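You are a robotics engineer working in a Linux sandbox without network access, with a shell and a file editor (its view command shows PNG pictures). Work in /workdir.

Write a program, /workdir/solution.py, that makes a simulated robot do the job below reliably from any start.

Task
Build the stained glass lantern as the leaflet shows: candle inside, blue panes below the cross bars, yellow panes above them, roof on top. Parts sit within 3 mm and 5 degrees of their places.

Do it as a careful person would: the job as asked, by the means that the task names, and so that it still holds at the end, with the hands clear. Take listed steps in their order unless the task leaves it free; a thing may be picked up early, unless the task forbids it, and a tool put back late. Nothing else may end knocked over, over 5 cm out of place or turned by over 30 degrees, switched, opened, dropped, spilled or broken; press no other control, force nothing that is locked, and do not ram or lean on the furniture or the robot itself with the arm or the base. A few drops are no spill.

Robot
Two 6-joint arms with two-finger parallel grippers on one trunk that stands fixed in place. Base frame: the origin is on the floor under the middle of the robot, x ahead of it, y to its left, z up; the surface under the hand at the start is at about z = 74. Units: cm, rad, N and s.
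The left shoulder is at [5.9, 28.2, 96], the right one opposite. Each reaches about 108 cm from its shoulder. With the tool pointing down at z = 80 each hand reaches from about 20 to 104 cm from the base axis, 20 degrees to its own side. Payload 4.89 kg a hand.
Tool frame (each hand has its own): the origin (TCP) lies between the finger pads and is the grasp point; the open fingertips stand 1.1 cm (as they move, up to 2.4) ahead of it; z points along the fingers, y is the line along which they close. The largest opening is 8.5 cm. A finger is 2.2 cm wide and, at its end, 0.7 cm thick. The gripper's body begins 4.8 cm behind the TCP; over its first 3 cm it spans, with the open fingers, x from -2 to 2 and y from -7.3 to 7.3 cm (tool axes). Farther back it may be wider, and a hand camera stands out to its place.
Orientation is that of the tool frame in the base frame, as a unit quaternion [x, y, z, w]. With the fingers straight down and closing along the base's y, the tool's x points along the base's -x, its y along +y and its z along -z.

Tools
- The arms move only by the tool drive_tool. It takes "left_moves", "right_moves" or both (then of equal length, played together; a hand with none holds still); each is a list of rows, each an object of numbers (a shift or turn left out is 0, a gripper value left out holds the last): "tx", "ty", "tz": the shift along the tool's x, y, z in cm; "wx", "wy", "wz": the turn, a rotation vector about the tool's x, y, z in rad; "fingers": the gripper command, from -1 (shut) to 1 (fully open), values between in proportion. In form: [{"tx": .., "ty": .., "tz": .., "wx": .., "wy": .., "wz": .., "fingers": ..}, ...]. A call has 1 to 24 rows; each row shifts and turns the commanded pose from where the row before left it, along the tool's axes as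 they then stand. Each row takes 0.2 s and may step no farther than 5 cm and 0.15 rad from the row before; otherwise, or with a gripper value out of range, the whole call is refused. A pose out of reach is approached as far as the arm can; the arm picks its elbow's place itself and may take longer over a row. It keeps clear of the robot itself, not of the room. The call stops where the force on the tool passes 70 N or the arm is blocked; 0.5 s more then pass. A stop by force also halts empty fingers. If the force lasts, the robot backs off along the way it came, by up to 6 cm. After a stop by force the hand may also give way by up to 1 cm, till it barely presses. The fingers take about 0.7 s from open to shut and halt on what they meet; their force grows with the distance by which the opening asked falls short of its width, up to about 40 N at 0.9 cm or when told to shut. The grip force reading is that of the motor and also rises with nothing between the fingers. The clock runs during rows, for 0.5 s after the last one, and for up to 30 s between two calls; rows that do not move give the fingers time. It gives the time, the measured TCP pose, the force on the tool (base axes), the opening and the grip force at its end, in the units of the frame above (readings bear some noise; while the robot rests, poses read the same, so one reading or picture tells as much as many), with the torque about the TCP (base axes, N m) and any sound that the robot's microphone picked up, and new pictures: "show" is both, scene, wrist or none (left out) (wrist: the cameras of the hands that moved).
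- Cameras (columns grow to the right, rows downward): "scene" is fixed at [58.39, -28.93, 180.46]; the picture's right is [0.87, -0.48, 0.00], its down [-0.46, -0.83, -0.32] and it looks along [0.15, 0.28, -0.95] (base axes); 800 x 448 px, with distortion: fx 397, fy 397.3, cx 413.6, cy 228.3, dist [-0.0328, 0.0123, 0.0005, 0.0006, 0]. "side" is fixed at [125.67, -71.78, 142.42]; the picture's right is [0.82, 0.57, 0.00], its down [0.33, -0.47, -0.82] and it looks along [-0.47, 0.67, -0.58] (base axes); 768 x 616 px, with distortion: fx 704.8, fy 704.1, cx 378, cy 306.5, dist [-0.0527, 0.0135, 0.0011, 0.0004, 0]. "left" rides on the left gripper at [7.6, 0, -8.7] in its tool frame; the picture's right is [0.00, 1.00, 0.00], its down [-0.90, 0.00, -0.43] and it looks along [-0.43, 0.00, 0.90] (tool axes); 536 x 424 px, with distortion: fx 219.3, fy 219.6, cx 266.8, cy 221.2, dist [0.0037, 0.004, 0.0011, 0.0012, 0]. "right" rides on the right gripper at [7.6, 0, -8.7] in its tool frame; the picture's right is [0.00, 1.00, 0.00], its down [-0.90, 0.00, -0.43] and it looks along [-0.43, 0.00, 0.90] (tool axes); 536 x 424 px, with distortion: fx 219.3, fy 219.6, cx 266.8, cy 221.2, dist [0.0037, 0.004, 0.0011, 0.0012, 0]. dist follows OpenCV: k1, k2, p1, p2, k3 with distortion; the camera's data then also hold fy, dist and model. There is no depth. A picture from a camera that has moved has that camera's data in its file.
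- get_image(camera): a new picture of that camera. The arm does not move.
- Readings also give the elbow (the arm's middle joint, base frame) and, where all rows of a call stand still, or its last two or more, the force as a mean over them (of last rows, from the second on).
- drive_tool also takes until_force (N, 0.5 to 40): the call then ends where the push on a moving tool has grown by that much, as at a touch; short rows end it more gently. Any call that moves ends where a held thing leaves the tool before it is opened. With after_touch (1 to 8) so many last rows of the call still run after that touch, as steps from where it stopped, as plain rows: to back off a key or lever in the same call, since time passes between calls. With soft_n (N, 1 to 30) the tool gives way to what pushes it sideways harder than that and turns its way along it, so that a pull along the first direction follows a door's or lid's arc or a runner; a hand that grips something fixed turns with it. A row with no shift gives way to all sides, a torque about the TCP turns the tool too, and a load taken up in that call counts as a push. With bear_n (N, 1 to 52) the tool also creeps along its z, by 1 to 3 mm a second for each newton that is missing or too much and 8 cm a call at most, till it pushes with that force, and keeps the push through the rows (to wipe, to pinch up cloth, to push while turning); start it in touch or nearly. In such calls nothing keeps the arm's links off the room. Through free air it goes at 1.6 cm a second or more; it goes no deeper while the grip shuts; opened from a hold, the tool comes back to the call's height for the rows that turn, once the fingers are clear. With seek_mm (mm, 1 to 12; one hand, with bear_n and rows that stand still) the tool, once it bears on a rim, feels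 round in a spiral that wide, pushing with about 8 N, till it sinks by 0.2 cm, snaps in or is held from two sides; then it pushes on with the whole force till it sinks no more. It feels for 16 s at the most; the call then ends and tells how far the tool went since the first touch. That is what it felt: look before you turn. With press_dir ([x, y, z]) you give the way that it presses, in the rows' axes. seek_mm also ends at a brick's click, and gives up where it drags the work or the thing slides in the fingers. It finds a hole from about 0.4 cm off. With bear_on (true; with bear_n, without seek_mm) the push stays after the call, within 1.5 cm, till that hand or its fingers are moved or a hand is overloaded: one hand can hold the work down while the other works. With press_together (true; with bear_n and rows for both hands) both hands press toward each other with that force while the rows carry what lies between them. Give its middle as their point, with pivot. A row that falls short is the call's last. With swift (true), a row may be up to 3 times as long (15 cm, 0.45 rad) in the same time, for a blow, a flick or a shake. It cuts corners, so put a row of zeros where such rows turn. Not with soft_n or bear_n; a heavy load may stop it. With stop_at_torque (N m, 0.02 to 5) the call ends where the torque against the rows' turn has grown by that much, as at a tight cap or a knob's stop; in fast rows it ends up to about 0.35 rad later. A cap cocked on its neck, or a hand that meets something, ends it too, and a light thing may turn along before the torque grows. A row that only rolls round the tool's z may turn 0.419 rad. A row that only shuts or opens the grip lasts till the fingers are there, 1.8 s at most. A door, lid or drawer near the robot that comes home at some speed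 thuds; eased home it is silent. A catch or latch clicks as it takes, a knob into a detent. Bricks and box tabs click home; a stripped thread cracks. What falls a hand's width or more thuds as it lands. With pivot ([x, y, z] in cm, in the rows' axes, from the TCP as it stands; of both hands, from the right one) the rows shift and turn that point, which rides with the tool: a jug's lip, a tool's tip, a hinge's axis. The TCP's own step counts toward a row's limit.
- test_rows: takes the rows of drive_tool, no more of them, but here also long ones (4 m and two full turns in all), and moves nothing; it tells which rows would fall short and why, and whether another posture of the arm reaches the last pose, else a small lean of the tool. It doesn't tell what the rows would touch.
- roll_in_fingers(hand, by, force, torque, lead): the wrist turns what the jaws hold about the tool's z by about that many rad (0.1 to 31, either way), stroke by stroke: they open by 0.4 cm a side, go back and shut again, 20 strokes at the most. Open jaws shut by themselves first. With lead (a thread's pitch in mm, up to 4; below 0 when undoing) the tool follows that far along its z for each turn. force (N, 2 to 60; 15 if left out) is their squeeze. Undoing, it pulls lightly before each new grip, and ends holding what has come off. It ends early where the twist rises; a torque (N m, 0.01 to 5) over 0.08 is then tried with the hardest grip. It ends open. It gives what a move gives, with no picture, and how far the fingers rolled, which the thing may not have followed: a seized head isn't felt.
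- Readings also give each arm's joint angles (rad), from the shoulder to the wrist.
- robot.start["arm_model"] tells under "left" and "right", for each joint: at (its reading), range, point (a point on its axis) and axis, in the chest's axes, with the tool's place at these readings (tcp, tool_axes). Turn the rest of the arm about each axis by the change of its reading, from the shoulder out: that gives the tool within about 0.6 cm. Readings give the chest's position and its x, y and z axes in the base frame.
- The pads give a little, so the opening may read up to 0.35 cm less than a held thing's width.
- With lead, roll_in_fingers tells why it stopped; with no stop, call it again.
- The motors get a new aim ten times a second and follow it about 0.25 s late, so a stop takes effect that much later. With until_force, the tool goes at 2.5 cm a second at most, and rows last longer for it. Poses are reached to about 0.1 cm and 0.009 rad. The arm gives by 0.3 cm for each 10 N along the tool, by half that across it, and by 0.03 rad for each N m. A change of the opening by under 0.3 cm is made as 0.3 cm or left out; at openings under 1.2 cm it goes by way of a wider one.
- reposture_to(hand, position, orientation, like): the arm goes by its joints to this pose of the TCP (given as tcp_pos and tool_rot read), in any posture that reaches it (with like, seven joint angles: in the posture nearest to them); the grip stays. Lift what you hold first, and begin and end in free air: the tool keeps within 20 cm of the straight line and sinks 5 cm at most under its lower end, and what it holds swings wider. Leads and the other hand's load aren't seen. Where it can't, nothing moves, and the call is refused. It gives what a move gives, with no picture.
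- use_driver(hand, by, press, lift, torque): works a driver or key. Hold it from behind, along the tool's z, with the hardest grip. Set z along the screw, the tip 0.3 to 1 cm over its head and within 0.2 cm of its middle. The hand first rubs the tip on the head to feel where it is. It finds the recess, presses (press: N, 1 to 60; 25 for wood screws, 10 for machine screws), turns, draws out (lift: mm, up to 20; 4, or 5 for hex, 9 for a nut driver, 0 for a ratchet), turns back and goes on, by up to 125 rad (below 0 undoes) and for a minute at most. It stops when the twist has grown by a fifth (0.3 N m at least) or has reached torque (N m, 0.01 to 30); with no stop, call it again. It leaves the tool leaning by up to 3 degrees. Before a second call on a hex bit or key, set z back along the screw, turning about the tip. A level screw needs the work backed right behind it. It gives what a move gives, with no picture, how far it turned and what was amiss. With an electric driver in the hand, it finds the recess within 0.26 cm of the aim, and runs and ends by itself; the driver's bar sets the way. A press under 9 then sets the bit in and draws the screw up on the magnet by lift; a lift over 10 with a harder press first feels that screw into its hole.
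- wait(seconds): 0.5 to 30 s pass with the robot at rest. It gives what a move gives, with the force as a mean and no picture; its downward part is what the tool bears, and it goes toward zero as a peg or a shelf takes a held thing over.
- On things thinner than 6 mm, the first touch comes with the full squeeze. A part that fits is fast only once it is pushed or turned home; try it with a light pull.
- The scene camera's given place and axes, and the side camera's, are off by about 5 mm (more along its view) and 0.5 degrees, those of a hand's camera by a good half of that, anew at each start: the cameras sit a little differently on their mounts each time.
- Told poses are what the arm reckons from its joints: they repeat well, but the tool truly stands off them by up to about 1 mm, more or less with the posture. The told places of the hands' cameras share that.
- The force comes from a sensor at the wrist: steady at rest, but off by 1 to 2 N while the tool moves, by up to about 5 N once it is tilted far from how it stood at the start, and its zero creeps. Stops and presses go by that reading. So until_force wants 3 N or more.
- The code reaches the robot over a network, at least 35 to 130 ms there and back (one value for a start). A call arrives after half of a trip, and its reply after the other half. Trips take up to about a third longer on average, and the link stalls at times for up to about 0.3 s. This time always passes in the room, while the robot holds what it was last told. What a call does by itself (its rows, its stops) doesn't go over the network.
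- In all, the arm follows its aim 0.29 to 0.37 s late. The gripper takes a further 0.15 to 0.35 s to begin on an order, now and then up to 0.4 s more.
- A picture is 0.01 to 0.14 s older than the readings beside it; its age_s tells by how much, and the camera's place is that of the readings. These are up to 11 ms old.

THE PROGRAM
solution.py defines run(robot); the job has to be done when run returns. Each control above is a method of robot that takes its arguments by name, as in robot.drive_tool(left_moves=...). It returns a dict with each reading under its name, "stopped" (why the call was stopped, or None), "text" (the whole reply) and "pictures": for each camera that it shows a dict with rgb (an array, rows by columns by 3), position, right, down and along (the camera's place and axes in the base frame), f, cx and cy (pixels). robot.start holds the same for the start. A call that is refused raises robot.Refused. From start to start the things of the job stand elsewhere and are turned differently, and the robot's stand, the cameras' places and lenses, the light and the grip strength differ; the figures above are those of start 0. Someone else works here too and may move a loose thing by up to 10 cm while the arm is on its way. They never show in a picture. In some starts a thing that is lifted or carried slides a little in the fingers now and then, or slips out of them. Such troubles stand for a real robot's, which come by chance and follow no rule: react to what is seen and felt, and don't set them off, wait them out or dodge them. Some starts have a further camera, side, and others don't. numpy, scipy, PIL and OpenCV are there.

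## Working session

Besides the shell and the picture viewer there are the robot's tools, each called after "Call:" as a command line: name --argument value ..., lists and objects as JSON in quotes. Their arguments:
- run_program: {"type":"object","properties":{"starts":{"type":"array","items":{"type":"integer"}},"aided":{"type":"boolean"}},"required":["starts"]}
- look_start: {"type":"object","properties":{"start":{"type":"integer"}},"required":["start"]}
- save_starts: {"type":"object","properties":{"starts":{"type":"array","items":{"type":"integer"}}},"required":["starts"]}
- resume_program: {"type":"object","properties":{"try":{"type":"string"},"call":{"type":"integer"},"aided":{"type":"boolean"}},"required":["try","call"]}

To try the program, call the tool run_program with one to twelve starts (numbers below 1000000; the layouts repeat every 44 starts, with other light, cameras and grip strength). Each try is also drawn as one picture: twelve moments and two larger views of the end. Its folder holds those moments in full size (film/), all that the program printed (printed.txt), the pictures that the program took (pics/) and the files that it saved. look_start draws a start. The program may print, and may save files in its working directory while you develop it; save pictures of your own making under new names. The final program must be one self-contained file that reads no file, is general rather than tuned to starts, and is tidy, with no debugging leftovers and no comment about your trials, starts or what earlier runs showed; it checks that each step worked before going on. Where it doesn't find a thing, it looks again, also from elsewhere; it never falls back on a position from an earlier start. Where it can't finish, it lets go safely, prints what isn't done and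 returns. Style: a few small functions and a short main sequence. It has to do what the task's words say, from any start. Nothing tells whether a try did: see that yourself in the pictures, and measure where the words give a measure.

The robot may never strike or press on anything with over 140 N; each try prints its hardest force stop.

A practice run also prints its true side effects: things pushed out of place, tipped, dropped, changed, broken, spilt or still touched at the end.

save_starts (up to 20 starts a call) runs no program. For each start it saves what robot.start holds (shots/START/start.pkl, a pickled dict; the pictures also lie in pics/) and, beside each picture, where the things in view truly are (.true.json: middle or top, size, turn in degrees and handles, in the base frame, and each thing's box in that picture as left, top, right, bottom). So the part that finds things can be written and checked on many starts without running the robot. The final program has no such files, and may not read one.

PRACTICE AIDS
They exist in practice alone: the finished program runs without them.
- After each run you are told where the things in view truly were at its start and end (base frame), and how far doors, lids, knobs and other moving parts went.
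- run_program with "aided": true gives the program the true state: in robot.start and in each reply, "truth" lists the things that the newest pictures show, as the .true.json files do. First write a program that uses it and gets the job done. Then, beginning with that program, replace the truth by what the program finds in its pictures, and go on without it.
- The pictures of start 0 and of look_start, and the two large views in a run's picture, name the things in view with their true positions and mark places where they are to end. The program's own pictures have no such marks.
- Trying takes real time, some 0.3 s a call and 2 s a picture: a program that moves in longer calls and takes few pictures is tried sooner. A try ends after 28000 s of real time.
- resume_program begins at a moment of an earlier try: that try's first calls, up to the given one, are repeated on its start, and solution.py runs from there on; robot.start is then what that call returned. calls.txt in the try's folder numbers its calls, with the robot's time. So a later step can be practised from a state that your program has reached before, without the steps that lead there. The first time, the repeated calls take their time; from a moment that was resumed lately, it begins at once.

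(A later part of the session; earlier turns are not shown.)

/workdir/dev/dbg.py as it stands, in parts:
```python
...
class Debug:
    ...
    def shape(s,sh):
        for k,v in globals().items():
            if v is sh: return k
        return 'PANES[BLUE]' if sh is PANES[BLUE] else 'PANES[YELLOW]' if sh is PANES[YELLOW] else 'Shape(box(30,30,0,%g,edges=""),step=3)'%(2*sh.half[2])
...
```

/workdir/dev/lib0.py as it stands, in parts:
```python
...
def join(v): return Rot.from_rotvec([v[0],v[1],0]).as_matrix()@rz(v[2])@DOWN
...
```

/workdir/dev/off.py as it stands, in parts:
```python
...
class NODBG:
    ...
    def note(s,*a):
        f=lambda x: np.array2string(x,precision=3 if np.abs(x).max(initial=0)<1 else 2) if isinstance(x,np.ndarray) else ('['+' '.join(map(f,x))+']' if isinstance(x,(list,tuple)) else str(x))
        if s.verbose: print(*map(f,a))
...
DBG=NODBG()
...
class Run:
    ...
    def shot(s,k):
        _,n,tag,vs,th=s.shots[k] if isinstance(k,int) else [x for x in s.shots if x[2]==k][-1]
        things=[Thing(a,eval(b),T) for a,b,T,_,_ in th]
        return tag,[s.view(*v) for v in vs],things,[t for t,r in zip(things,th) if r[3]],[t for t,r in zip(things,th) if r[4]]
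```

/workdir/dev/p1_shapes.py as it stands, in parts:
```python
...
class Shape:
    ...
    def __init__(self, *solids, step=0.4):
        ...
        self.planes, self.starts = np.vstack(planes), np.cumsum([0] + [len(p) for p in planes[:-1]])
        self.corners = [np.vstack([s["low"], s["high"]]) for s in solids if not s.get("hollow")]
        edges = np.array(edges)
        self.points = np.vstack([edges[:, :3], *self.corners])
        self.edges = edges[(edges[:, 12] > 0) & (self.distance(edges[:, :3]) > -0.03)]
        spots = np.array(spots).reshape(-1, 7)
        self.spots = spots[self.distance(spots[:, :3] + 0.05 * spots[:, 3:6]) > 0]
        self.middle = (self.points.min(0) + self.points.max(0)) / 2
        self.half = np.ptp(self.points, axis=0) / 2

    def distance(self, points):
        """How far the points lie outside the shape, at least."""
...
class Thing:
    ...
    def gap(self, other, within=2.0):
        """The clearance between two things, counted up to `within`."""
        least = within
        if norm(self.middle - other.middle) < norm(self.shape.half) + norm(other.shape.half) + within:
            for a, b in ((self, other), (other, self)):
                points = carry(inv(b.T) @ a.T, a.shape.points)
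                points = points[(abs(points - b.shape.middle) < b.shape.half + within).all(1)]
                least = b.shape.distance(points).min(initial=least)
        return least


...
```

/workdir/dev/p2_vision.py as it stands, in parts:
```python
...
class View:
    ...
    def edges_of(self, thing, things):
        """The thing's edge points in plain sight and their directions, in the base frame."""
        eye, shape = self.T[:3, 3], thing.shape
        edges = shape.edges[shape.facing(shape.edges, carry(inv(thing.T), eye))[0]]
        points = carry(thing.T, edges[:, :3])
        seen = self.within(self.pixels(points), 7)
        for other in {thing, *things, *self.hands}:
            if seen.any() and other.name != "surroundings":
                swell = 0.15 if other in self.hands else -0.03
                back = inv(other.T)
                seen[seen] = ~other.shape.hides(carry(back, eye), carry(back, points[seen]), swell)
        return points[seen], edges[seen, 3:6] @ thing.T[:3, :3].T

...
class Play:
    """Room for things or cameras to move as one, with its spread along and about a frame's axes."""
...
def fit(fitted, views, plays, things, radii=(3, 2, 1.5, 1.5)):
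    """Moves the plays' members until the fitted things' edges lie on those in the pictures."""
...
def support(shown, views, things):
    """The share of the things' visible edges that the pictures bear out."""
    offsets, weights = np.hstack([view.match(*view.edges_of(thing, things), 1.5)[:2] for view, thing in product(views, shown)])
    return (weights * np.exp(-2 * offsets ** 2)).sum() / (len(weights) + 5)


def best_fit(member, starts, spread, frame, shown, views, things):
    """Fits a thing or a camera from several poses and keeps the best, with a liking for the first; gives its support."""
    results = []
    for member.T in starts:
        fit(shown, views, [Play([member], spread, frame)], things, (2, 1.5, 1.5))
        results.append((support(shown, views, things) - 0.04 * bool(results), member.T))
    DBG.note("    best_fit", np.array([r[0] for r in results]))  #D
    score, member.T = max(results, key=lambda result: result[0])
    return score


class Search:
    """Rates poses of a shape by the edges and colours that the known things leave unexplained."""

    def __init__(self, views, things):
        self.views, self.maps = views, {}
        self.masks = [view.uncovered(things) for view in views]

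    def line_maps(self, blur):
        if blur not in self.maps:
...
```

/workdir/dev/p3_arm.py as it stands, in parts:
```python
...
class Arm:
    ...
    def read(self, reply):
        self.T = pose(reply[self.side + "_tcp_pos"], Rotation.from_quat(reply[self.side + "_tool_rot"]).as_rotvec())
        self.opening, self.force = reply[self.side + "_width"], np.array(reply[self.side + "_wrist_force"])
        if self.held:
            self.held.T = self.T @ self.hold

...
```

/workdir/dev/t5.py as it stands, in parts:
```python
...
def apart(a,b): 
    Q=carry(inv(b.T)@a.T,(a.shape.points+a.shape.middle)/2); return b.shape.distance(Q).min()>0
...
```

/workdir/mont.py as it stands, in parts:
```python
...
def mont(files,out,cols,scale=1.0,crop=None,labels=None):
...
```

```bash
cd /workdir/dev; cat p5_build.py
```

```text
# ---------------------------------------------------------------- taking and setting down

def hover(part, grip):
    """How far above its grip the hand stands when the fingers are just over the part."""
    return carry(part.T, part.shape.points)[:, 2].max() - carry(part.T @ grip.T, gripper(grip.width).points)[:, 2].min() + 1.5


def takes(bench, arm, part):
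    """The grips by which the arm can take the part as it lies, the best first."""
    for grip in sorted(KINDS[part.name].grips, key=lambda grip: grip.cost + 0.2 * abs(split(part.T @ grip.T)[5])):
        T = part.T @ grip.T
        if abs(T[2, 1]) < 0.1 and T[2, 2] < -0.55:
            lack = max(0, bench.floor(*part.middle[:2]) + 0.2 - carry(T, gripper(grip.width).points)[:, 2].min())
            grip = grip._replace(T=inv(part.T) @ raised(T, lack))
            if lack <= grip.give and arm.fits(part.T @ grip.T, grip.opening, hover(part, grip), [part]):
                yield grip


def grasp(bench, arm, group, wanted):
    """Shuts the fingers on the group's first thing by a wanted grip, after a look from right above it."""
    part = group[0]
    for _ in range(3):
        grip = next(filter(wanted, takes(bench, arm, part)), None)
        if not grip:
            raise Setback(f"the {arm.side} hand cannot take the {part.name}")
        arm.travel(raised(part.T @ grip.T, hover(part, grip)), grip.opening)
        expected = part.T
        if not locate(bench, group, [arm.look()]):
            bench.miss(part)
        if norm(part.T - expected) < 0.5 and arm.fits(part.T @ grip.T, grip.opening, 0, [part], 0):
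            break
    goal = part.T @ grip.T
    arm.settle(raised(goal, hover(part, grip) - 0.7), np.zeros(3), (grip.opening - grip.width) / 8)
    if arm.lower([(raised(goal, 0.8), 0.5), (goal, 0.25)], 6) < 0.25:
        arm.grip(0)
        if abs(arm.opening - grip.width) < max(0.35, 0.06 * grip.width):
            return grip
        arm.grip(grip.opening)
    arm.move(raised(goal, hover(part, grip)), 1)
    raise Setback(f"the {arm.side} hand missed the {part.name}")


def pick(bench, arm, part, wanted):
    grip = grasp(bench, arm, [part], wanted)
    hold = inv(grip.T)
    hold[[0, 2], 3] = (inv(arm.T) @ part.T)[[0, 2], 3]
    arm.held, arm.hold, arm.width = part, hold, arm.opening
    arm.follow(between(arm.aim, raised(arm.aim, 3.2), 0.8))


def release(arm, rise):
    arm.held = None
    arm.grip(max(1.3, arm.width + 1))
    arm.follow(between(arm.aim, raised(arm.aim, 1), 0.5) + between(raised(arm.aim, 1), raised(arm.aim, rise), 2))


def set_down(arm, spot):
    part, goal = arm.held, spot @ inv(arm.hold)
    arm.travel(raised(goal, 2))
    for _ in range(3):
        if arm.lower([(raised(goal, -0.4), 0.2)]) < 0.7:
            break
    part.T = spot
    release(arm, hover(part, Grip(inv(arm.hold), arm.width, 0, 0, 0)))


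def spots(bench, part, near):
    """Free places to stand the part on, the nearest first."""
    room = Shape(box(*part.shape.half[:2] + 1.2, 0.3, 2 * part.shape.half[2]))
    for point in sorted(bench.area(1.5, 9, 14, 14), key=lambda p: norm(p - part.middle) / 2 + norm(p - near)):
        for yaw in np.arange(8) * np.pi / 4:
            probe = Thing("room", room, flat(*point, yaw))
            if all(thing is part or probe.gap(thing, 0.1) > 0.05 for thing in bench.things):
                yield probe.T


def restage(bench, parts, wanted, planned=()):
    """Stands one of the parts up where the right hand can take it by a wanted grip, even beside the planned things."""
    for part, arm in product(parts, (bench.right, bench.left)):
        grips, plan = list(takes(bench, arm, part)), None
        middle = (bench.foot.middle + bench.trays[1].middle) / 2

        def serves(grip):
            return arm.fits(spot @ grip.T, grip.opening, 5, [part], 0.1)

        with bench.imagining(list(planned)):
            for spot in islice(spots(bench, part, middle), 1500 * bool(grips)):
                if any(map(serves, grips)) and any(map(wanted, takes(bench, bench.right, Thing(part.name, part.shape, spot)))):
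                    plan = spot
                    break
        if plan is not None:
            DBG.note(" restage", part.name, part.middle, "by", arm.side, "to", spot[:3, 3], turn_of(spot)[2:])  #D
            pick(bench, arm, part, serves)
            set_down(arm, spot)
            bench.park(bench.left)
            return
    raise Setback(f"no hand can take a {parts[0].name}")


# ---------------------------------------------------------------- bringing the foot within reach

def slide(start, end):
    """Upright poses a centimetre apart."""
    return [T @ DOWN for T in between(start @ DOWN, start @ inv(start) @ end @ DOWN, 1, 0.08)]


def foot_path(bench):
    """A way between the trays to the nearest place where the right hand can reach all round the lantern."""
    foot = bench.foot.T

    def clearance(T):
        return min(Thing("foot", PLATE, T).gap(tray) for tray in bench.trays)

    def length(a, b):
        return norm((b - a)[..., :2, 3], axis=-1) + 6 * norm((b - a)[..., :2, 0], axis=-1)

    poses = around(foot, foot[:, 3], np.arange(-24, 24.1, 1), np.arange(-6, 7) * 0.13)
    sites = poses[(norm(poses[:, :2, 3] - bench.right.base[:2], axis=1) < REACH - 1.5) & (poses[:, 0, 3] > bench.trays[0].T[0, 3] - 8)]
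    least = min(0.4, clearance(foot) - 0.15)
    for site in islice((T for T in sites[np.argsort(length(foot, sites))] if clearance(T) > 0.8), 3):
        for via in poses[np.argsort(length(foot, poses) + length(poses, site) + 0.01 * length(foot, poses))][:4000]:
            if clearance(via) > least and all(clearance(T) > least for T in slide(foot, via) + slide(via, site)):
                return slide(foot, via) + slide(via, site)
    raise Setback("there is no way to bring the foot within reach")


def clear_way(bench, path):
    """Moves the parts that lie in the foot's way or could not be taken beside the finished lantern."""
    planned = [Thing("site", PLATE, T) for T in path] + [Thing("site", TOWER, path[-1])]
    for part in [part for name in KINDS for part in bench.loose(name)]:
        def takeable():
            return any(next(takes(bench, arm, part), None) for arm in (bench.right, bench.left))

        with bench.imagining(planned):
            hemmed_in = part.gap(planned[-1], 7) < 7 and not takeable()
        if (hemmed_in and takeable()) or (len(path) > 1 and min(map(part.gap, planned)) < 0.6):
            restage(bench, [part], lambda grip: grip.cost < 1.5, planned)


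def fetch_foot(bench):
    """Slides the foot nearer if the right arm could not build on it where it stands."""
    for _ in range(4):
        if norm(bench.foot.T[:2, 3] - bench.right.base[:2]) < REACH:
            return clear_way(bench, [bench.foot.T])
        path = foot_path(bench)
        clear_way(bench, path)
        for share, arm in product((1, 0.6, 0.3), (bench.right, bench.left)):
            way = path[:1 + int(share * len(path))]

            def reaches(grip):
                return all(arm.fits(T @ grip.T, grip.opening, 5, bench.lantern) for T in way[::-3])

            if any(map(reaches, takes(bench, arm, bench.foot))):
                bench.park(arm.other)
                grip = grasp(bench, arm, bench.lantern, reaches)
                DBG.note(" drag", bench.foot.middle, "to", way[-1][:3, 3], "turn", turn_of(way[-1] @ inv(bench.foot.T))[2:], arm.side, len(way))  #D
                hold, arm.width = inv(bench.foot.T) @ arm.aim, arm.opening
                arm.drive([T @ hold for T in way], until_force=25)
                shift(bench.lantern, arm.T @ inv(hold) @ inv(bench.foot.T))
                shift(bench.lantern, flat(*bench.foot.T[:2, 3], TABLE, turn_of(bench.foot.T)[2]) @ inv(bench.foot.T))
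                release(arm, 5)
                break
        bench.park(bench.left)
        find_foot(bench)
    raise Setback("the foot cannot be brought within reach")


# ---------------------------------------------------------------- fitting the parts

def landing(bench, seat, grip):
    """The part's pose on the foot, at a turn that lets the right hand lower it there by this grip, or None."""
    targets = [seat.T @ flat(yaw=yaw) for yaw in np.arange(0, 6.28, KINDS[seat.name].turn or np.pi / 6)]
    for target in sorted(targets, key=lambda T: abs(split(bench.foot.T @ T @ grip.T)[5])):
        if bench.right.fits(bench.foot.T @ target @ grip.T, max(1.3, grip.width + 1), seat.entry - seat.T[2, 3] + 1.5, bench.loose(seat.name)):
            return target


def watch(bench, point, stations):
    """Brings the left camera to see the point about along the right hand's closing line, clear of that hand's stations."""
    left, right = bench.left, bench.right
    line, options = np.arctan2(*right.T[1::-1, 1]), []
    for bearing, rise, distance, roll in product(np.arange(0.6, 2.7, 0.2), (0.55, 0.75, 1.0), (20, 24, 29), (0, np.pi)):
        T = flat(*point, bearing + np.pi) @ pose(turn=(0, rise - QUARTER, 0)) @ DOWN @ pose(turn=(0, 0, np.pi - roll))
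        T = T @ pose((0, 0, -distance), (0, 0.2, 0)) @ pose(-CAMERA)
        aside = np.arcsin(abs(np.sin(bearing - line)))
        options.append((aside + rise + distance / 20 + 0.3 * abs(bearing - 1.9) + 0.1 * roll, len(options), T))
    with bench.imagining([right.hand(T, OPEN / 2) for T in stations]):
        goal = next((T for _, _, T in sorted(options) if left.room(T, OPEN) > 1.9), None)
    if goal is None:
        raise Setback("the left camera finds no place to watch from")
    left.travel(goal, OPEN)


def side_view(bench):
    """A picture from the left camera, with the camera's pose set right by the lantern in it."""
    view = bench.left.look()
    starts = [view.T @ pose((x, y, 0)) for x, y in ((0, 0), (0.25, 0), (-0.25, 0), (0, 0.25), (0, -0.25))]
    score = best_fit(view, starts, MOUNT * 0.6, None, bench.frame, [view], bench.things)
    DBG.note("  side s %.2f" % score, (inv(view.told @ view.arm.mount) @ view.T)[:3, 3])  #D
    return view if score > BORNE_OUT else bench.miss(bench.foot)


def measure(bench):
    """Measures the lantern and the part in the right hand against each other, from both cameras."""
    arm, part = bench.right, bench.right.held
    own = arm.look()
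    DBG.shot("before " + part.name, [own], [part], bench)  #D
    if part.name != "roof" and not locate(bench, bench.lantern, [own], 0.6):
        bench.miss(bench.foot)
    views, pads, size = [own, side_view(bench)], arm.T @ pose((0, 0, tips(arm.width) - 0.9)), norm(part.shape.half)
    before = part.T  #D
    slides = np.array(list(product(np.arange(-7, 8) * 0.16, repeat=3)))
    poses = np.array([pads @ pose((x, 0, z), (0, turn / size, 0)) @ inv(pads) @ part.T for x, z, turn in slides])
    rating, starts = Search(views, []).rate(part.shape, poses, 1) * (1 - 0.1 * norm(slides, axis=1)), [part.T]
    for _ in range(8):
        starts.append(poses[rating.argmax()])
        rating[norm(slides - slides[rating.argmax()], axis=1) < 0.3] = 0
    in_hand = np.array([0.06, 0.01, 0.06, 0.002, 0.04 / size, 0.002])
    score = best_fit(part, starts, in_hand, pads, [part], views, bench.things)
    fit([*bench.frame, part], views, [Play(bench.lantern, 0.1 * LEVEL, flat(*bench.foot.middle)), Play([part], in_hand, pads),
                                      Play(views[:1], MOUNT / 10), Play(views[1:], MOUNT / 3)], bench.things, (1.5, 1.5))
    DBG.note("  measure", part.name, "s %.2f" % score, (inv(pads) @ part.T @ inv(before) @ pads)[:3, 3], turn_of(inv(pads) @ part.T @ inv(before) @ pads)[1:2], DBG.error(part), DBG.error(bench.foot))  #D
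    DBG.shot("measure " + part.name, views, [*bench.frame, part], bench)  #D
    arm.hold = inv(arm.T) @ part.T
    if score < BORNE_OUT / 2:
        raise Setback(f"the {part.name} is not to be seen in the hand")


def seated(bench, part):
    """Whether the left camera shows the part at the height where it is thought to be."""
    heights = np.arange(-1.5, 4, 0.1)
    view = side_view(bench)
    others = [thing for thing in bench.things if thing is not part]
    rating = np.array([support([Thing(part.name, part.shape, raised(part.T, h))], [view], others) for h in heights])
    DBG.note("  seated", part.name, "s %.2f at0 %.2f h %.1f" % (rating.max(), rating[15], heights[rating.argmax()]), DBG.error(part))  #D
    DBG.shot("seated " + part.name, [view], [part], bench)  #D
    return rating[abs(heights) < 0.25].max() > max(SEEN / 2, 0.85 * rating.max())


def insert(bench, seat):
    """Lowers the part in the right hand into its seat, feeling for the way in, and lets go."""
    arm, part, depth = bench.right, bench.right.held, seat.entry - seat.T[2, 3]
    target = landing(bench, seat, Grip(inv(arm.hold), arm.width, 0, 0, 0))
    if target is None:
        raise Setback(f"the {part.name} cannot be fitted as it is held")

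    def tool(height, nudge=(0, 0)):
        return bench.foot.T @ flat(*nudge, height) @ target @ inv(arm.hold)

    arm.travel(tool(depth + 1.5))
    watch(bench, carry(bench.foot.T, np.array([*seat.T[:2, 3] / 2, max(5, seat.entry - 2)])), [tool(h) for h in (0, depth / 2, depth + 6)])
    for attempt, nudge in enumerate(NUDGES):
        if attempt % 3 == 0:
            arm.move(tool(depth + 1.5), 1)
            measure(bench)
        arm.settle(tool(depth + 0.5, nudge), arm.hold[:3, 3], 0.06)
        for force in (4, 8, 16):
            height = arm.T[2, 3] - tool(0)[2, 3]
            legs = [(tool(h, nudge), step) for h, step in ((depth - 0.7, 0.15), (0.5, 0.5), (-0.9, 0.15)) if h < min(height, depth)]
            left = arm.lower(legs, force) - 0.9
            DBG.note("  lowered", part.name, "left %.2f of %.2f" % (left, depth), nudge, force, arm.force)  #D
            if left < 0.12 or (force > 4 and depth - 0.3 < left < depth + 0.3):
                break
        if left < min(1.3, 0.55 * depth):
            part.T = bench.foot.T @ target
            bench.lantern.append(part)
            release(arm, depth + 3)
            return seated(bench, part)
        arm.move(tool(depth + 0.9, nudge), 0.8)
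    raise Setback(f"the {part.name} does not go in")


def install(bench, seat):
    """Takes a part for the seat with the right hand, by way of a better place if need be, and fits it."""
    def wanted(grip):
        return landing(bench, seat, grip) is not None

    bench.park(bench.left)
    if len(bench.lantern) == 1:
        fetch_foot(bench)
    for _ in range(3):
        parts = sorted(bench.loose(seat.name), key=lambda part: norm(part.middle - bench.right.base))
        if not parts:
            raise Setback(f"no {seat.name} is to be seen")
        for part in parts:
            if any(map(wanted, takes(bench, bench.right, part))):
                DBG.note("install", part.name, part.middle, "to", seat.T[:3, 3])  #D
                pick(bench, bench.right, part, wanted)
                return insert(bench, seat)
        bench.park(bench.right)
        restage(bench, parts, wanted)
    raise Setback(f"the {seat.name} cannot be brought within reach")


def put_away(bench, arm):
    """Stands what the hand holds on a free spot."""
    part, grip = arm.held, Grip(inv(arm.hold), arm.width, arm.width + 1, 0, 0)
    for spot in islice(spots(bench, part, (bench.foot.middle + bench.trays[1].middle) / 2), 1500):
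        if arm.fits(spot @ grip.T, max(1.3, grip.opening), 5) and any(takes(bench, bench.right, Thing(part.name, part.shape, spot))):
            return set_down(arm, spot)
    raise Setback(f"there is no room to put the {part.name} down")


def recover(bench):
    """Empties the hands, and searches the table for whatever is no longer where it was."""
    for arm in (bench.left, bench.right):
        if arm.held:
            bench.park(arm.other)
            put_away(bench, arm)
    names = [seat.name for step in LEAFLET for seat in step]
    lacking = {name: names.count(name) - sum(thing.name == name for thing in bench.things) for name in names}
    if bench.foot in bench.missed or any(lacking.values()):
        bench.park(bench.left)
        bench.park(bench.right)
        views = overview(bench)
        if bench.foot in bench.missed:
            find_foot(bench, views)
            bench.missed.remove(bench.foot)
        for name, count in lacking.items():
            if count:
                sweep(bench, name, views, count, [np.eye(4), *KINDS[name].lying])


def persist(bench, seat):
    for attempt in range(5):
        try:
            if attempt:
                recover(bench)
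            return install(bench, seat)
        except Setback as setback:
            DBG.note("SETBACK", setback)  #D
            trouble = setback
    raise trouble


def run(robot):
    bench = Bench(robot)
    survey(bench)
    for step in LEAFLET:
        for seat in sorted(step, key=lambda seat: -norm((bench.foot.T @ seat.T)[:3, 3] - bench.left.base)):
            persist(bench, seat)
    bench.park(bench.left)
    bench.park(bench.right)
```

```bash
cd /workdir/dev; cat e7.py; echo ------; cat dbg.py; echo -----; cat build.py; echo -----; cat off.py; echo -----; cat mock.py; echo ----; cat m5.py; echo ----; cat rs.py; ls; ls /workdir /workdir/runs | head -80
```

```text
def run(robot):
    b=Bench(robot); L,R=b.left,b.right
    g1=grips(.3,.75,4.3,[0],[-45],-2.7)[0]; g2=grips(.3,.75,4.3,[np.pi],[0],-0.3)[0]
    cases=[('pane',g1,g2),('lying',grips(6.9,.5,2.7,[QUARTER],[90])[0],g2),('lying',grips(6.9,.5,2.7,[-QUARTER],[90])[0],g2),('lying',grips(6.9,.5,2.7,[-QUARTER],[-90])[0],g2),('lying',grips(6.9,.5,2.7,[QUARTER],[-90])[0],g2)]
    for name,gl,gr in cases:
        zl,zr=gl.T[:3,2],gr.T[:3,2]; M=np.eye(4); M[1,:3],M[2,:3]=unit(zr-zl),-unit(zr+zl); M[0,:3]=np.cross(M[1,:3],M[2,:3])
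        P=flat(62,0,100)@M@pose(-(gl.T+gr.T)[:3,3]/2); A,B=P@gl.T,P@gr.T
        DBG.note(name,split(A),split(B),L.joints(A)[0],R.joints(B)[0],L.hand(A,gl.width).gap(R.hand(B,gr.opening)))
        if min(L.joints(A)[0],R.joints(B)[0])<0 or L.hand(A,gl.width).gap(R.hand(B,gr.opening))<.2: continue
        L.grip(gl.width if gl.width>1 else 0); R.grip(gr.opening)
        try:
            R.move(pointing(60,-30,106)); L.move(pointing(60,30,106)); L.move(A); R.move(B@pose((0,0,-8)))
            DBG.note('gap',L.hand().gap(R.hand(),6))
            for d in (5,3,2,1,0):
                R.drive(between(R.aim,B@pose((0,0,-d)),.5),until_force=6); DBG.note(d,(inv(B)@R.T)[:3,3],L.force,R.force,L.hand().gap(R.hand(),6))
            R.grip(0); robot.get_image(camera='side' if 'side' in robot.start['pictures'] else 'scene'); L.grip(gl.opening)
            L.move(A@pose((0,0,-8)),1); R.move(B@pose((0,0,-8)))
        except Setback as e: DBG.note('SETBACK',e)
------
import pickle, time, traceback
class Debug:
    def __init__(s):
        s.out=open('out.txt','w',buffering=1); s.log=open('log.pkl','wb'); s.n=0; s.t=0; s.c0=time.process_time(); s.truth=None
        np.set_printoptions(precision=2,suppress=True,linewidth=250)
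    def wrap(s,robot):
        class P:
            def __getattr__(_,k):
                f=getattr(robot,k)
                if not callable(f) or k=='Refused': return f
                def g(**a):
                    r=f(**a); s.n+=1; s.t=r.get('t',s.t); s.truth=r.get('truth') or s.truth; return r
                return g
        return P()
    def note(s,*a):
        f=lambda x: np.array2string(x,precision=3 if np.abs(x).max(initial=0)<1 else 2) if isinstance(x,np.ndarray) else ('['+' '.join(map(f,x))+']' if isinstance(x,(list,tuple)) else str(x))
        print('%d %.0fs c%.0f'%(s.n,s.t,time.process_time()-s.c0),*map(f,a),file=s.out)
    def put(s,x): pickle.dump(x,s.log); s.log.flush()
    def view(s,v,pic):
        v.n=s.n
        s.put(('view',s.n,v.arm.side,{k:x for k,x in pic.items() if k!='rgb'},[(h.T,o) for h,o in zip(v.hands,(v.arm.opening,v.arm.other.opening))],pic and s.truth))
    def drive(s,arm,rep,opt):
        miss=arm.T[:3,3]-arm.aim[:3,3]
        extra=[l for l in rep['text'].split('\n') if not l.startswith(('left_','right_','chest','t:','left joints','right joints')) and 'changed by as much' not in l]
        if opt or rep['stopped'] or extra or norm(miss)>.2: s.note('   drive',arm.side[0],arm.T[:3,3],'miss',miss,'F',arm.force,'w',arm.opening,'STOP' if rep['stopped'] else '',*[e[:260] for e in extra])
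    def shot(s,tag,views,shown,bench):
        th=bench.things+[t for t in shown if t not in bench.things]
        s.put(('shot',s.n,tag,[(v.n,v.T,v.arm.wood) for v in views],[(t.name,s.shape(t.shape),t.T,t in shown,t in bench.lantern) for t in th]))
    def error(s,t):
        c=[np.array(x['centre']) for x in s.truth or [] if x['name'].split()[-1]==t.name.split()[-1]]
        m=t.middle
        e=min((m-x for x in c),key=norm,default=None)
        return ['ERR',e] if e is not None and norm(e)<2 else ''
    def shape(s,sh):
        for k,v in globals().items():
            if v is sh: return k
        return 'PANES[BLUE]' if sh is PANES[BLUE] else 'PANES[YELLOW]' if sh is PANES[YELLOW] else 'Shape(box(30,30,0,%g,edges=""),step=3)'%(2*sh.half[2])
DBG=Debug()
-----
import glob,sys,re
src=''.join(open(f).read() for f in sorted(glob.glob('/workdir/dev/p[0-9]_*.py')))
mode=sys.argv[1] if len(sys.argv)>1 else 'dbg'
if mode=='final':
    src=''.join(l for l in src.splitlines(True) if not l.rstrip().endswith('#D')).rstrip()+'\n'
else:
    src+='\n'+open('/workdir/dev/dbg.py').read()
    if mode!='dbg': src+='\n'+open('/workdir/dev/'+mode).read()
    src+='''
_run=run
def run(robot):
    try: _run(DBG.wrap(robot))
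    except Exception: DBG.note(traceback.format_exc()); print(traceback.format_exc()[-90:])
    DBG.note('END')
'''
open('/workdir/solution.py','w').write(src); compile(src,'s','exec'); print(len(src.splitlines()),'lines')
-----
"""offline helpers"""
import pickle,glob,sys,os,time
sys.path.append('/workdir'); from mont import mont
D='/workdir/dev/'
for f in sorted(glob.glob(D+'p[0-9]_*.py')): exec(compile(open(f).read(),f,'exec'))
np.set_printoptions(precision=3,suppress=True,linewidth=200)
class FA:
    def __init__(s,side): s.side=side; s.mount=np.eye(4); s.tone=None
def mkT(p,R): T=np.eye(4); T[:3,:3]=R; T[:3,3]=p; return T
def oldviews(run):
    L=pickle.load(open(glob.glob(f'/workdir/runs/{run}/log.pkl')[0],'rb')); arms={s:FA(s) for s in('left','right')}; V=[]
    for l in L:
        hands=[Thing('hand',gripper(round(min(8.5,l['w']),1)),mkT(l['p'],l['R']))]
        if l.get('other'): hands.append(Thing('hand',gripper(round(min(8.5,l['other'][2]),1)),mkT(*l['other'][:2])))
        v=View(l['pic'],arms[l['side']],hands); v.truth=l['truth']; v.tag=l['tag']; V.append(v)
    return V
def overlay(v,shown,things=(),s=3,pad=12,gain=1.2,full=False,hand=False):
    P=[v.edges_of(t,things)[0] for t in shown]
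    if hand: P+=[carry(h.T,h.shape.points) for h in v.hands]
    uv=v.pixels(np.vstack(P)); uv=uv[v.within(uv,0)]
    if full or not len(uv): lo,hi=np.array([0,0]),v.size
    else: lo=np.maximum(0,uv.min(0)-pad).astype(int); hi=np.minimum(v.size,uv.max(0)+pad).astype(int)
    s=min(s,900/(hi-lo).max())
    im=cv2.resize(v.rgb[lo[1]:hi[1],lo[0]:hi[0]],None,fx=s,fy=s,interpolation=cv2.INTER_CUBIC); im=np.ascontiguousarray(np.clip(im*gain,0,255).astype(np.uint8))
    for p in (uv-lo+.5)*s-.5: cv2.circle(im,(int(round(p[0])),int(round(p[1]))),1 if s>2 else 0,(0,255,0),-1)
    return im
import json
from PIL import Image
class NODBG:
    verbose=True
    def note(s,*a):
        f=lambda x: np.array2string(x,precision=3 if np.abs(x).max(initial=0)<1 else 2) if isinstance(x,np.ndarray) else ('['+' '.join(map(f,x))+']' if isinstance(x,(list,tuple)) else str(x))
        if s.verbose: print(*map(f,a))
    def __getattr__(s,k): return lambda *a,**k: None
DBG=NODBG()
def records(run):
    d=glob.glob(f'/workdir/runs/{run}')[0]; R=[]
    with open(d+'/log.pkl','rb') as f:
        while True:
            try: R.append(pickle.load(f))
            except Exception: break
    return d,R
class Run:
    def __init__(s,run):
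        s.d,s.R=records(run); s.arms={k:FA(k) for k in('left','right')}; s.raw={r[1]:r for r in s.R if r[0]=='view'}; s.shots=[r for r in s.R if r[0]=='shot']
        s.truth=next((r[5] for r in s.raw.values() if r[5]),None)
    def view(s,n,T=None,wood=None):
        _,n,side,pic,hands,truth=s.raw[n]
        f=sorted(glob.glob(f'{s.d}/pics/*_{side}.png'),key=lambda p:int(os.path.basename(p).split('_')[0]))[1+[k for k,r in s.raw.items() if r[2]==side].index(n)]
        v=View(dict(pic,rgb=np.array(Image.open(f).convert('RGB'))),s.arms[side],[Thing('hand',gripper(round(min(max(o,0),8.5),1)),H) for H,o in hands])
        v.n,v.truth=n,truth
        if T is not None: v.T=T; v.arm.mount=inv(v.told)@T
        if wood is not None: v.arm.wood=wood
        return v
    def shot(s,k):
        _,n,tag,vs,th=s.shots[k] if isinstance(k,int) else [x for x in s.shots if x[2]==k][-1]
        things=[Thing(a,eval(b),T) for a,b,T,_,_ in th]
        return tag,[s.view(*v) for v in vs],things,[t for t,r in zip(things,th) if r[3]],[t for t,r in zip(things,th) if r[4]]
-----
"""kinematic mock of the task layer on surveyed worlds"""
import off; from off import *
import traceback
G=off.__dict__
class Mock:
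    def __init__(s):
        s.T={'left':pointing(60,28,100),'right':pointing(66,-36,102)}; s.w={'left':8.5,'right':8.5}; s.t=0; s.n=0
        s.start={'arm_model':{k:{'point':[[6,y,0]]} for k,y in(('left',42),('right',-42))},'chest position':[0,0,96],**s.rep()}
    def rep(s):
        r={'stopped':None,'text':''}
        for k,T in s.T.items(): r.update({k+'_tcp_pos':T[:3,3],k+'_tool_rot':Rotation.from_matrix(T[:3,:3]).as_quat(),k+'_width':s.w[k],k+'_wrist_force':[0,0,0]})
        return r
    def drive_tool(s,**a):
        s.n+=1
        for k in s.T:
            for row in a.get(k+'_moves',[]):
                v=[row.get(q,0) for q in('tx','ty','tz','wx','wy','wz')]
                assert norm(v[:3])<=5 and norm(v[3:])<=.15,v
                s.T[k]=s.T[k]@pose(v[:3],v[3:]); s.t+=.2
                if 'fingers' in row:
                    s.w[k]=(row['fingers']+1)*4.25; s.t+=.7
                    if s.w[k]<.01: s.w[k]=sys._getframe(2).f_locals['grip'].width
        s.t+=.6
        return s.rep()
def world(b,st):
    for name,T,half in pickle.load(open(f'/tmp/w{st}.pkl','rb')):
        sh={'tray':TRAY,'holder':PANE_HOLDER if half[0]>2 else POST_HOLDER}.get(name) or (Shape(box(30,30,0,19 if half[2]==15 else 2*half[2],edges=""),step=3) if name=='surroundings' else None)
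        t=b.add(name,T,sh)
        if name=='tray': b.trays.append(t)
        if name=='foot': b.lantern.append(t)
def trial(st,edit=None):
    m=Mock(); keep={}
    def survey(b):
        world(b,st); keep['b']=b
        if edit: edit(b)
    G.update(survey=survey,locate=lambda *a,**k:True,measure=lambda b:None,find_foot=lambda *a:None,seated=lambda *a:True)
    Arm.look=lambda s:None
    t0=time.process_time()
    try: G['run'](m); res='ok'
    except Setback as e: res='SETBACK '+str(e)+' @'+' '.join(f.name for f in traceback.extract_tb(e.__traceback__)[2:])
    print(st,res,len(keep['b'].lantern),'sim %.0f calls %d cpu %.0f'%(m.t,m.n,time.process_time()-t0),flush=True)
    return keep['b']
if __name__=='__main__':
    note=DBG.note
    DBG.note=lambda *a: note(*a) if len(sys.argv)==2 and not a[0].startswith('  ') else None
    for st in sys.argv[1:]: trial(st)
----
from mock import *
DBG.verbose=False
route=Arm.route
def r2(s,goal):
    try: return route(s,goal)
    except Setback:
        print(s.side,'start',split(s.aim),s.room(s.aim,loaded=True),'goal',split(goal),s.room(goal,loaded=True),s.opening,s.held and s.held.name,'other',split(s.other.T))
        for T in (s.aim,goal): print([round(s.room(raised(T,h),loaded=True),2) for h in range(0,26,2)],[round(s.joints(raised(T,h))[0],1) for h in range(0,26,4)])
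        raise
Arm.route=r2
for st in sys.argv[1:]: trial(st)
----
"""replay the survey on recorded views"""
import off; from off import *
def replay(run):
    r=Run(run); ns=iter(r.raw)
    class RB:
        start={'arm_model':{s:{'point':[[6,y,0]]} for s,y in(('left',42),('right',-42))},'chest position':[0,0,96],
           **{s+k:v for s in('left','right') for k,v in(('_tcp_pos',[60,0,100]),('_tool_rot',[0,1,0,0]),('_width',8.5),('_wrist_force',[0,0,0]))}}
    b=Bench(RB); r.arms={'left':b.left,'right':b.right}
    Arm.travel=lambda *a,**k:None; Arm.look=lambda s:r.view(next(ns)); Arm.room=lambda *a,**k:2
    survey(b); return r,b
NAMES={'lantern foot':'foot','candle sleeve':'sleeve','battery candle':'candle','corner post':'post','lantern pane':'pane','cross bar':'bar'}
if __name__=='__main__':
  DBG.verbose=len(sys.argv)==2
  for run in sys.argv[1:]:
    r,b=replay(run); out={}
    for t in r.truth:
        k=NAMES.get(t['name'])
        if k: out.setdefault(k,[]).append(min([norm(x.middle[:2]-t['centre'][:2]) for x in b.things if x.name.endswith(k)],default=99))
    print(run,{k:round(float(max(v)),2) for k,v in out.items()},len(b.things))
    pickle.dump([(t.name,t.T,t.shape.half) for t in b.things],open(f'/tmp/w{run.split("start")[1]}.pkl','wb'))
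build.py
dbg.py
dims.py
e1.py
e2.py
e3.py
e4.py
e5.py
e6.py
e7.py
g1.py
lib0.py
m1.py
m2.py
m3.py
m4.py
m5.py
m6.py
meas.py
mock.py
mountR0.npy
off.py
p0_head.py
p1_shapes.py
p2_vision.py
p3_arm.py
p4_task.py
p5_build.py
rm.py
rs.py
sh.py
t1.py
t2.py
t3.py
t4.py
t5.py
t6.py
t7.py
t8.py
v1.py
v2.py
v3.py
v4.py
v5.py
v6.py
v7.py
v8.py
v9.py
vs.py
vv.py
/workdir:
dev
mont.py
pics
runs
shots
solution.py
start0
summ.py

/workdir/runs:
003_start0
004_start0
004_start1
004_start2
004_start3
005_start0
006_start0
007_start0
007_start12
007_start13
007_start15
007_start17
007_start32
007_start37
007_start5
007_start7
007_start8
008_start0
008_start1
008_start10
008_start11
008_start2
008_start3
008_start4
008_start5
008_start6
008_start7
008_start8
008_start9
009_start0
009_start12
009_start13
009_start3
009_start5
009_start8
010_start0
010_start1
010_start12
010_start13
010_start15
010_start2
010_start3
010_start5
010_start7
010_start8
011_start0
```

View /workdir/start0/pics/000_side.png

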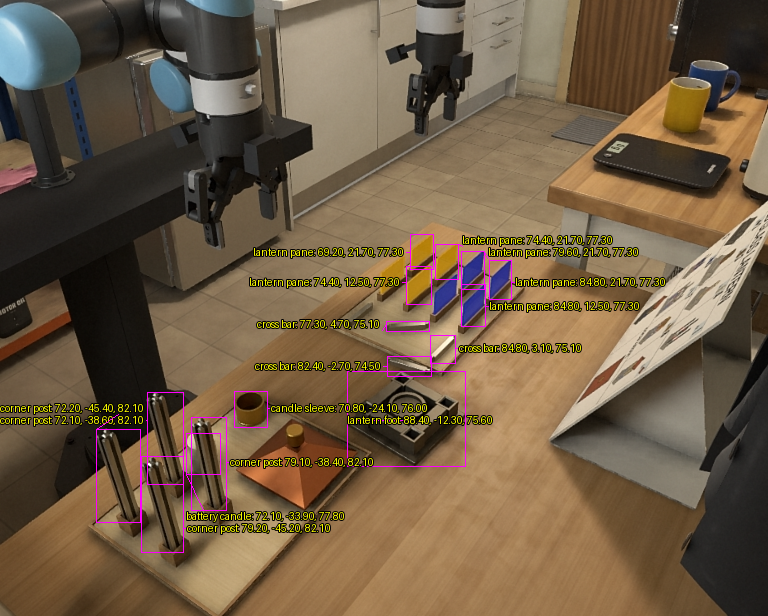

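```bash
cd /workdir/dev; cat dims.py; cat v9.py; cat vv.py; cat /workdir/mont.py; python - <<'E'
import pickle,numpy as np
for i in range(12):
    w=pickle.load(open(f'/tmp/w{i}.pkl','rb'))
    print(i,''.join(n[0] for n,T,h in w if 'pane' in n),[(np.round(T[:2,3],1).tolist(),round(float(np.arctan2(T[1,0],T[0,0])),2)) for n,T,h in w if n=='tray'])
E
grep -c . /workdir/runs/010_start*/out.txt; ls /workdir/shots | tr '\n' ' '; python -c "
import json;d=json.load(open('/workdir/shots/3/pics/000_scene.true.json'));print(str(d)[:1500])"
```

```text
exec(open('/workdir/dev/t1.py').read().split("if __name__")[0])
def seen_idx(v,thing,things):
    P,_=v.edges_of(thing,things); A=carry(thing.T,thing.shape.edges[:,:3])
    from scipy.spatial import cKDTree
    return cKDTree(np.c_[A,thing.shape.edges[:,3:6]@thing.T[:3,:3].T]).query(np.c_[P,_])[1] if len(P) else np.zeros(0,int)
def fitdims(make,th0,sig,cases,radii=(3,3,2,2,1.5,1.5),plays=()):
    """cases: list of (thing,views,things); plays solved jointly"""
    th=np.array(th0,float); sig=np.array(sig,float)*np.ones(len(th)); spread=np.concatenate([sig]+[p.spread for p in plays]); n=len(th)
    for rad in radii:
        S=make(*th); dS=[]
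        for k in range(n):
            t=th.copy(); t[k]+=1e-5; e=make(*t).edges
            dS.append((e[:,:3]-S.edges[:,:3])/1e-5 if e.shape==S.edges.shape else 0*S.edges[:,:3])
        dS=np.array(dS); J=[];O=[];Wt=[]
        for thing,views,things in cases:
            thing.shape=S
        for thing,views,things in cases:
            for v in views:
                i=seen_idx(v,thing,things)
                if not len(i): continue
                P=carry(thing.T,S.edges[i,:3]); o,w,sl=v.match(P,S.edges[i,3:6]@thing.T[:3,:3].T,rad)
                row=np.zeros((len(P),len(plays),6))
                for (k,play),(member,sign) in product(enumerate(plays),((thing,1),(v,-1))):
                    if member in play.members:
                        F=play.frame_of(member); row[:,k]+=sign*np.hstack([sl@F[:3,:3],np.cross(P-F[:3,3],sl)@F[:3,:3]])
                J.append(np.hstack([np.einsum('knj,nj->nk',dS[:,i]@thing.T[:3,:3].T,sl),row.reshape(len(P),-1)])); O.append(o); Wt.append(w)
        J,O,Wt=np.vstack(J),np.concatenate(O),np.concatenate(Wt); moved=np.concatenate([th-th0]+[p.moved for p in plays]); step=np.zeros(len(spread))
        for sc in (rad,rad/2,rad/3,rad/3):
            JW=J.T*(Wt/(1+((O-J@step)/sc)**2)); H=JW@J+np.diag(spread**-2); step=np.linalg.solve(H,JW@O-moved/spread**2)
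        th+=step[:n]
        for play,ch in zip(plays,step[n:].reshape(-1,6)):
            play.moved=play.moved+ch
            for m in play.members: F=play.frame_of(m); m.T=F@pose(ch[:3],ch[3:])@inv(F)@m.T
    for thing,_,_ in cases: thing.shape=make(*th)
    print('dims',th,'\n  +-',np.sqrt(np.diag(inv(H)))[:n],'med',np.median(abs(O[Wt>.3])))
    return th
def truths(v): return v.truth['things'] if isinstance(v.truth,dict) else v.truth
def alltruth(V):
    T={}
    for v in V:
        for t in truths(v): T[(t['name'],tuple(t['centre']))]=t
    return list(T.values())
M=(.3,.3,.4,.006,.006,.006)
from off import *
ims=[];labs=[]
for a in sys.argv[1:]:
    run,ns=a.split(':'); r=Run(run.replace('_','_start'))
    for n in ns.split(','):
        k=[i for i,s in enumerate(r.shots) if s[1]==int(n)][-1]
        tag,V,things,shown,lan=r.shot(k)
        v=V[0]; S=lan if 'foot' in tag else [t for t in things if t.name in('holder','tray','post','blue pane','yellow pane') and t not in lan and norm(t.middle-shown[0].middle)<20]
        ims.append(overlay(v,S,things,s=3.2,pad=15,gain=1.3)); labs.append(f'{run} {n} {tag} {v.arm.side}')
mont(ims,'/tmp/a.png',min(2,len(ims)),1,labels=labs)
"""view raw views: run:n,n"""
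from off import *
ims=[];labs=[]
for a in sys.argv[1:]:
    run,ns=a.split(':'); r=Run(run.replace('_','_start'))
    for n in ns.split(','):
        v=r.view(int(n)); ims.append(np.clip(v.rgb*1.15,0,255).astype(np.uint8)); labs.append(f'{run} {n} {v.arm.side}')
mont(ims,'/tmp/a.png',min(3,len(ims)),1.2,labels=labs)
import sys
from PIL import Image, ImageDraw
def mont(files,out,cols,scale=1.0,crop=None,labels=None):
    ims=[Image.open(f).convert('RGB') if isinstance(f,str) else Image.fromarray(f) for f in files]
    if crop: ims=[i.crop(crop) for i in ims]
    ims=[i.resize((int(i.width*scale),int(i.height*scale)),Image.LANCZOS) for i in ims]
    w=max(i.width for i in ims);h=max(i.height for i in ims)
    rows=(len(ims)+cols-1)//cols
    M=Image.new('RGB',(w*cols,h*rows))
    for k,i in enumerate(ims):
        M.paste(i,(k%cols*w,k//cols*h))
        ImageDraw.Draw(M).text((k%cols*w+3,k//cols*h+3),str(labels[k]) if labels else (files[k][-34:] if isinstance(files[k],str) else str(k)),fill=(255,255,0))
    M.save(out)
if __name__=='__main__':
    mont(sys.argv[4:],sys.argv[1],int(sys.argv[2]),float(sys.argv[3]))
0 yyyybbbb [([78.0, -34.4], -0.0), ([77.0, 12.5], -0.0)]
1 yyyybbbb [([76.9, -34.4], -0.01), ([77.1, 12.5], -0.0)]
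2 yyyybbbb [([78.6, -39.0], 0.06), ([76.9, 7.5], -0.0)]
3 yyyybbbb [([77.0, -38.1], 0.01), ([77.1, 7.9], 0.09)]
4 yyyybbbb [([79.7, -44.2], 0.03), ([77.0, 2.5], -0.0)]
5 yyyybbbb [([78.6, -29.3], 0.05), ([77.0, 17.5], -0.0)]
6 yyyybbbb [([77.0, -39.5], -0.0), ([77.1, 7.5], -0.0)]
7 yyyybbbb [([81.9, -39.0], -0.0), ([82.3, 6.7], -0.01)]
8 yyyybbbb [([84.3, -50.0], -0.17), ([82.0, -2.4], 0.0)]
9 yyyybbbb [([77.0, -39.6], 0.0), ([77.9, 7.1], -0.01)]
10 yyyybbbb [([81.7, -34.6], 0.01), ([82.4, 11.8], -0.06)]
11 yyyybbbb [([82.1, -49.5], -0.0), ([81.7, -2.7], 0.09)]
/workdir/runs/010_start0/out.txt:543
/workdir/runs/010_start1/out.txt:675
/workdir/runs/010_start12/out.txt:282
/workdir/runs/010_start13/out.txt:520
/workdir/runs/010_start15/out.txt:318
/workdir/runs/010_start2/out.txt:519
/workdir/runs/010_start3/out.txt:162
/workdir/runs/010_start5/out.txt:345
/workdir/runs/010_start7/out.txt:543
/workdir/runs/010_start8/out.txt:480
0 1 10 11 12 13 14 15 16 17 18 19 2 20 21 22 23 24 25 26 27 28 29 3 30 31 32 33 34 35 36 37 38 39 4 5 6 7 8 9 {'time_s': 0.0, 'things': [{'name': 'lantern foot', 'centre': [78.5, -15.8, 75.6], 'size': [11.6, 11.6, 3.2], 'yaw': 104.0, 'tilt': 0, 'foot_top_z': [74.0, 77.2], 'box': [397, 199, 471, 272]}, {'name': 'candle sleeve', 'centre': [70.0, -28.2, 76.0], 'size': [4.0, 4.0, 2.8], 'yaw': -90.0, 'tilt': 0, 'foot_top_z': [74.6, 77.4], 'box': [491, 264, 515, 286]}, {'name': 'battery candle', 'centre': [82.6, -44.7, 77.8], 'size': [3.4, 3.4, 6.4], 'yaw': 172.0, 'tilt': 0, 'foot_top_z': [74.6, 81.0], 'box': [573, 194, 597, 216]}, {'name': 'corner post', 'centre': [78.0, -42.6, 82.1], 'size': [1.4, 1.4, 15.0], 'yaw': -90.0, 'tilt': 0, 'foot_top_z': [74.6, 89.6], 'box': [571, 212, 601, 233]}, {'name': 'lantern pane', 'centre': [84.0, 17.7, 77.3], 'size':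 [6.9, 0.3, 5.4], 'yaw': -85.0, 'tilt': 0, 'foot_top_z': [74.6, 80.0], 'box': [236, 206, 278, 217]}, {'name': 'lantern pane', 'centre': [73.6, 16.8, 77.3], 'size': [6.9, 0.3, 5.4], 'yaw': -85.0, 'tilt': 0, 'foot_top_z': [74.6, 80.0], 'box': [241, 261, 284, 271]}, {'name': 'cross bar', 'centre': [85.8, -0.8, 75.1], 'size': [6.9, 0.9, 1.0], 'yaw': -85.0, 'tilt': 0, 'foot_top_z': [74.6, 75.6], 'box': [338, 197, 374, 206]}, {'name': 'corner post', 'centre': [78.1, -49.4, 82.1], 'size': [1.4, 1.4, 15.0], 'yaw': -90.0, 'tilt': 0, 'foot_top_z': [74.6, 89.6], 'box': [607, 211, 641, 232]}, {'name': 'lantern pane', 'centre': [84.9, 8.6, 77.3], 'size': [6.9, 0.3, 5.4], 'yaw': -85.0, 'tilt': 0, 'foot_top_z': [74.6, 80.0], 'box': [285, 199, 325, 210]}, 
```

```bash
cd /workdir/dev; cp -r /workdir/dev /tmp/dev_bak_0300; python - <<'E'
import re
s=open('p2_vision.py').read()
s=s.replace('''        for other in {thing, *things, *self.hands}:
            if seen.any() and other.name != "surroundings":
                swell = 0.15 if other in self.hands else -0.03
''','''        others = [other for other in {thing, *things, *self.hands} if other.name != "surroundings"] * int(seen.any())
        sight = thing.middle - eye
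        for other in others:
            aside = other.middle - eye
            aside -= sight * min(max(aside @ sight / (sight @ sight), 0), 1)
            if seen.any() and norm(aside) < other.shape.radius + shape.radius:
                swell = 0.15 if other in self.hands else -0.03
''')
a=s.index('def best_fit'); b=s.index('class Search')
s=s[:a]+'''def best_fit(group, changes, spread, frame, shown, views, things):
    """Fits things or a camera from where they are and from each changed place; keeps the best, and gives its support."""
    before, results = [member.T for member in group], []
    for change in [np.eye(4), *changes]:
        for member, T in zip(group, before):
            member.T = change @ T
        fit(shown, views, [Play(group, spread, frame)], things, (2, 1.5, 1.5))
        results.append((support(shown, views, things) - 0.04 * bool(results), [member.T for member in group]))
    DBG.note("    best_fit", np.array([r[0] for r in results]))  #D
    score, poses = max(results, key=lambda result: result[0])
    for member, T in zip(group, poses):
        member.T = T
    return score


def peaks(rating, places, count, apart):
    """Which entries rate best, of those whose places lie apart."""
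    best = []
    for _ in range(count):
        best.append(rating.argmax())
        rating = np.where(norm(places - places[best[-1]], axis=1) < apart, -1, rating)
    return best


'''+s[b:]
open('p2_vision.py','w').write(s)
s=open('p1_shapes.py').read()
s=s.replace('''        self.half = np.ptp(self.points, axis=0) / 2
''','''        self.half = np.ptp(self.points, axis=0) / 2
        self.radius = norm(self.half)
''').replace("< norm(self.shape.half) + norm(other.shape.half) + within","< self.shape.radius + other.shape.radius + within")
open('p1_shapes.py','w').write(s)
E
grep -n "norm(.*\.half)" p*.py
cat > /tmp/l.py <<'E'
import sys; sys.path.append('/workdir/dev')
from off import *
for st in (3,15):
    r=Run(f'010_start{st}'); print(st,[(s[1],s[2][7:]) for s in r.shots if s[2].startswith('locate') and 'foot' not in s[2]])
E
python /tmp/l.py
```

```text
p1_shapes.py:89:        self.radius = norm(self.half)
p2_vision.py:244:                near = around(T, carry(T, shape.middle), shifts, shifts / norm(shape.half) / 1.5)
p4_task.py:146:        yaws = np.arange(0, (kind.turn or 0.01) if upright else 2 * np.pi, 0.72 / norm(kind.shape.half[:2] if upright else kind.shape.half))
p5_build.py:210:    views, pads, size = [own, side_view(bench)], arm.T @ pose((0, 0, tips(arm.width) - 0.9)), norm(part.shape.half)
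3 [(36, 'sleeve'), (55, 'candle'), (75, 'post'), (94, 'post'), (96, 'post'), (134, 'post'), (136, 'post'), (138, 'post'), (159, 'post'), (161, 'post')]
15 [(52, 'sleeve'), (70, 'candle'), (91, 'post'), (111, 'post'), (196, 'post'), (216, 'post'), (237, 'post'), (240, 'post'), (262, 'blue pane'), (277, 'blue pane'), (299, 'blue pane'), (315, 'blue pane')]
```

```bash
cd /workdir/dev; sed -i 's/shifts \/ norm(shape.half) \/ 1.5/shifts \/ shape.radius \/ 1.5/' p2_vision.py; cat > /tmp/l.py <<'E'
import sys; sys.path.append('/workdir/dev')
from off import *
ims=[]
for st,n in ((15,91),(15,216),(15,262),(3,94),(0,None),(7,None)):
    r=Run(f'010_start{st}')
    k=[i for i,s in enumerate(r.shots) if (s[1]==n if n else s[2]=='locate blue pane')][0]
    tag,V,things,shown,lan=r.shot(k); v=V[0]
    ims.append(cv2.resize(np.clip(v.rgb*1.2,0,255).astype(np.uint8)[40:360,60:480],None,fx=1.5,fy=1.5,interpolation=cv2.INTER_CUBIC))
mont(ims,'/tmp/a.png',3,1)
E
python /tmp/l.py
```

```text
(no output)
```

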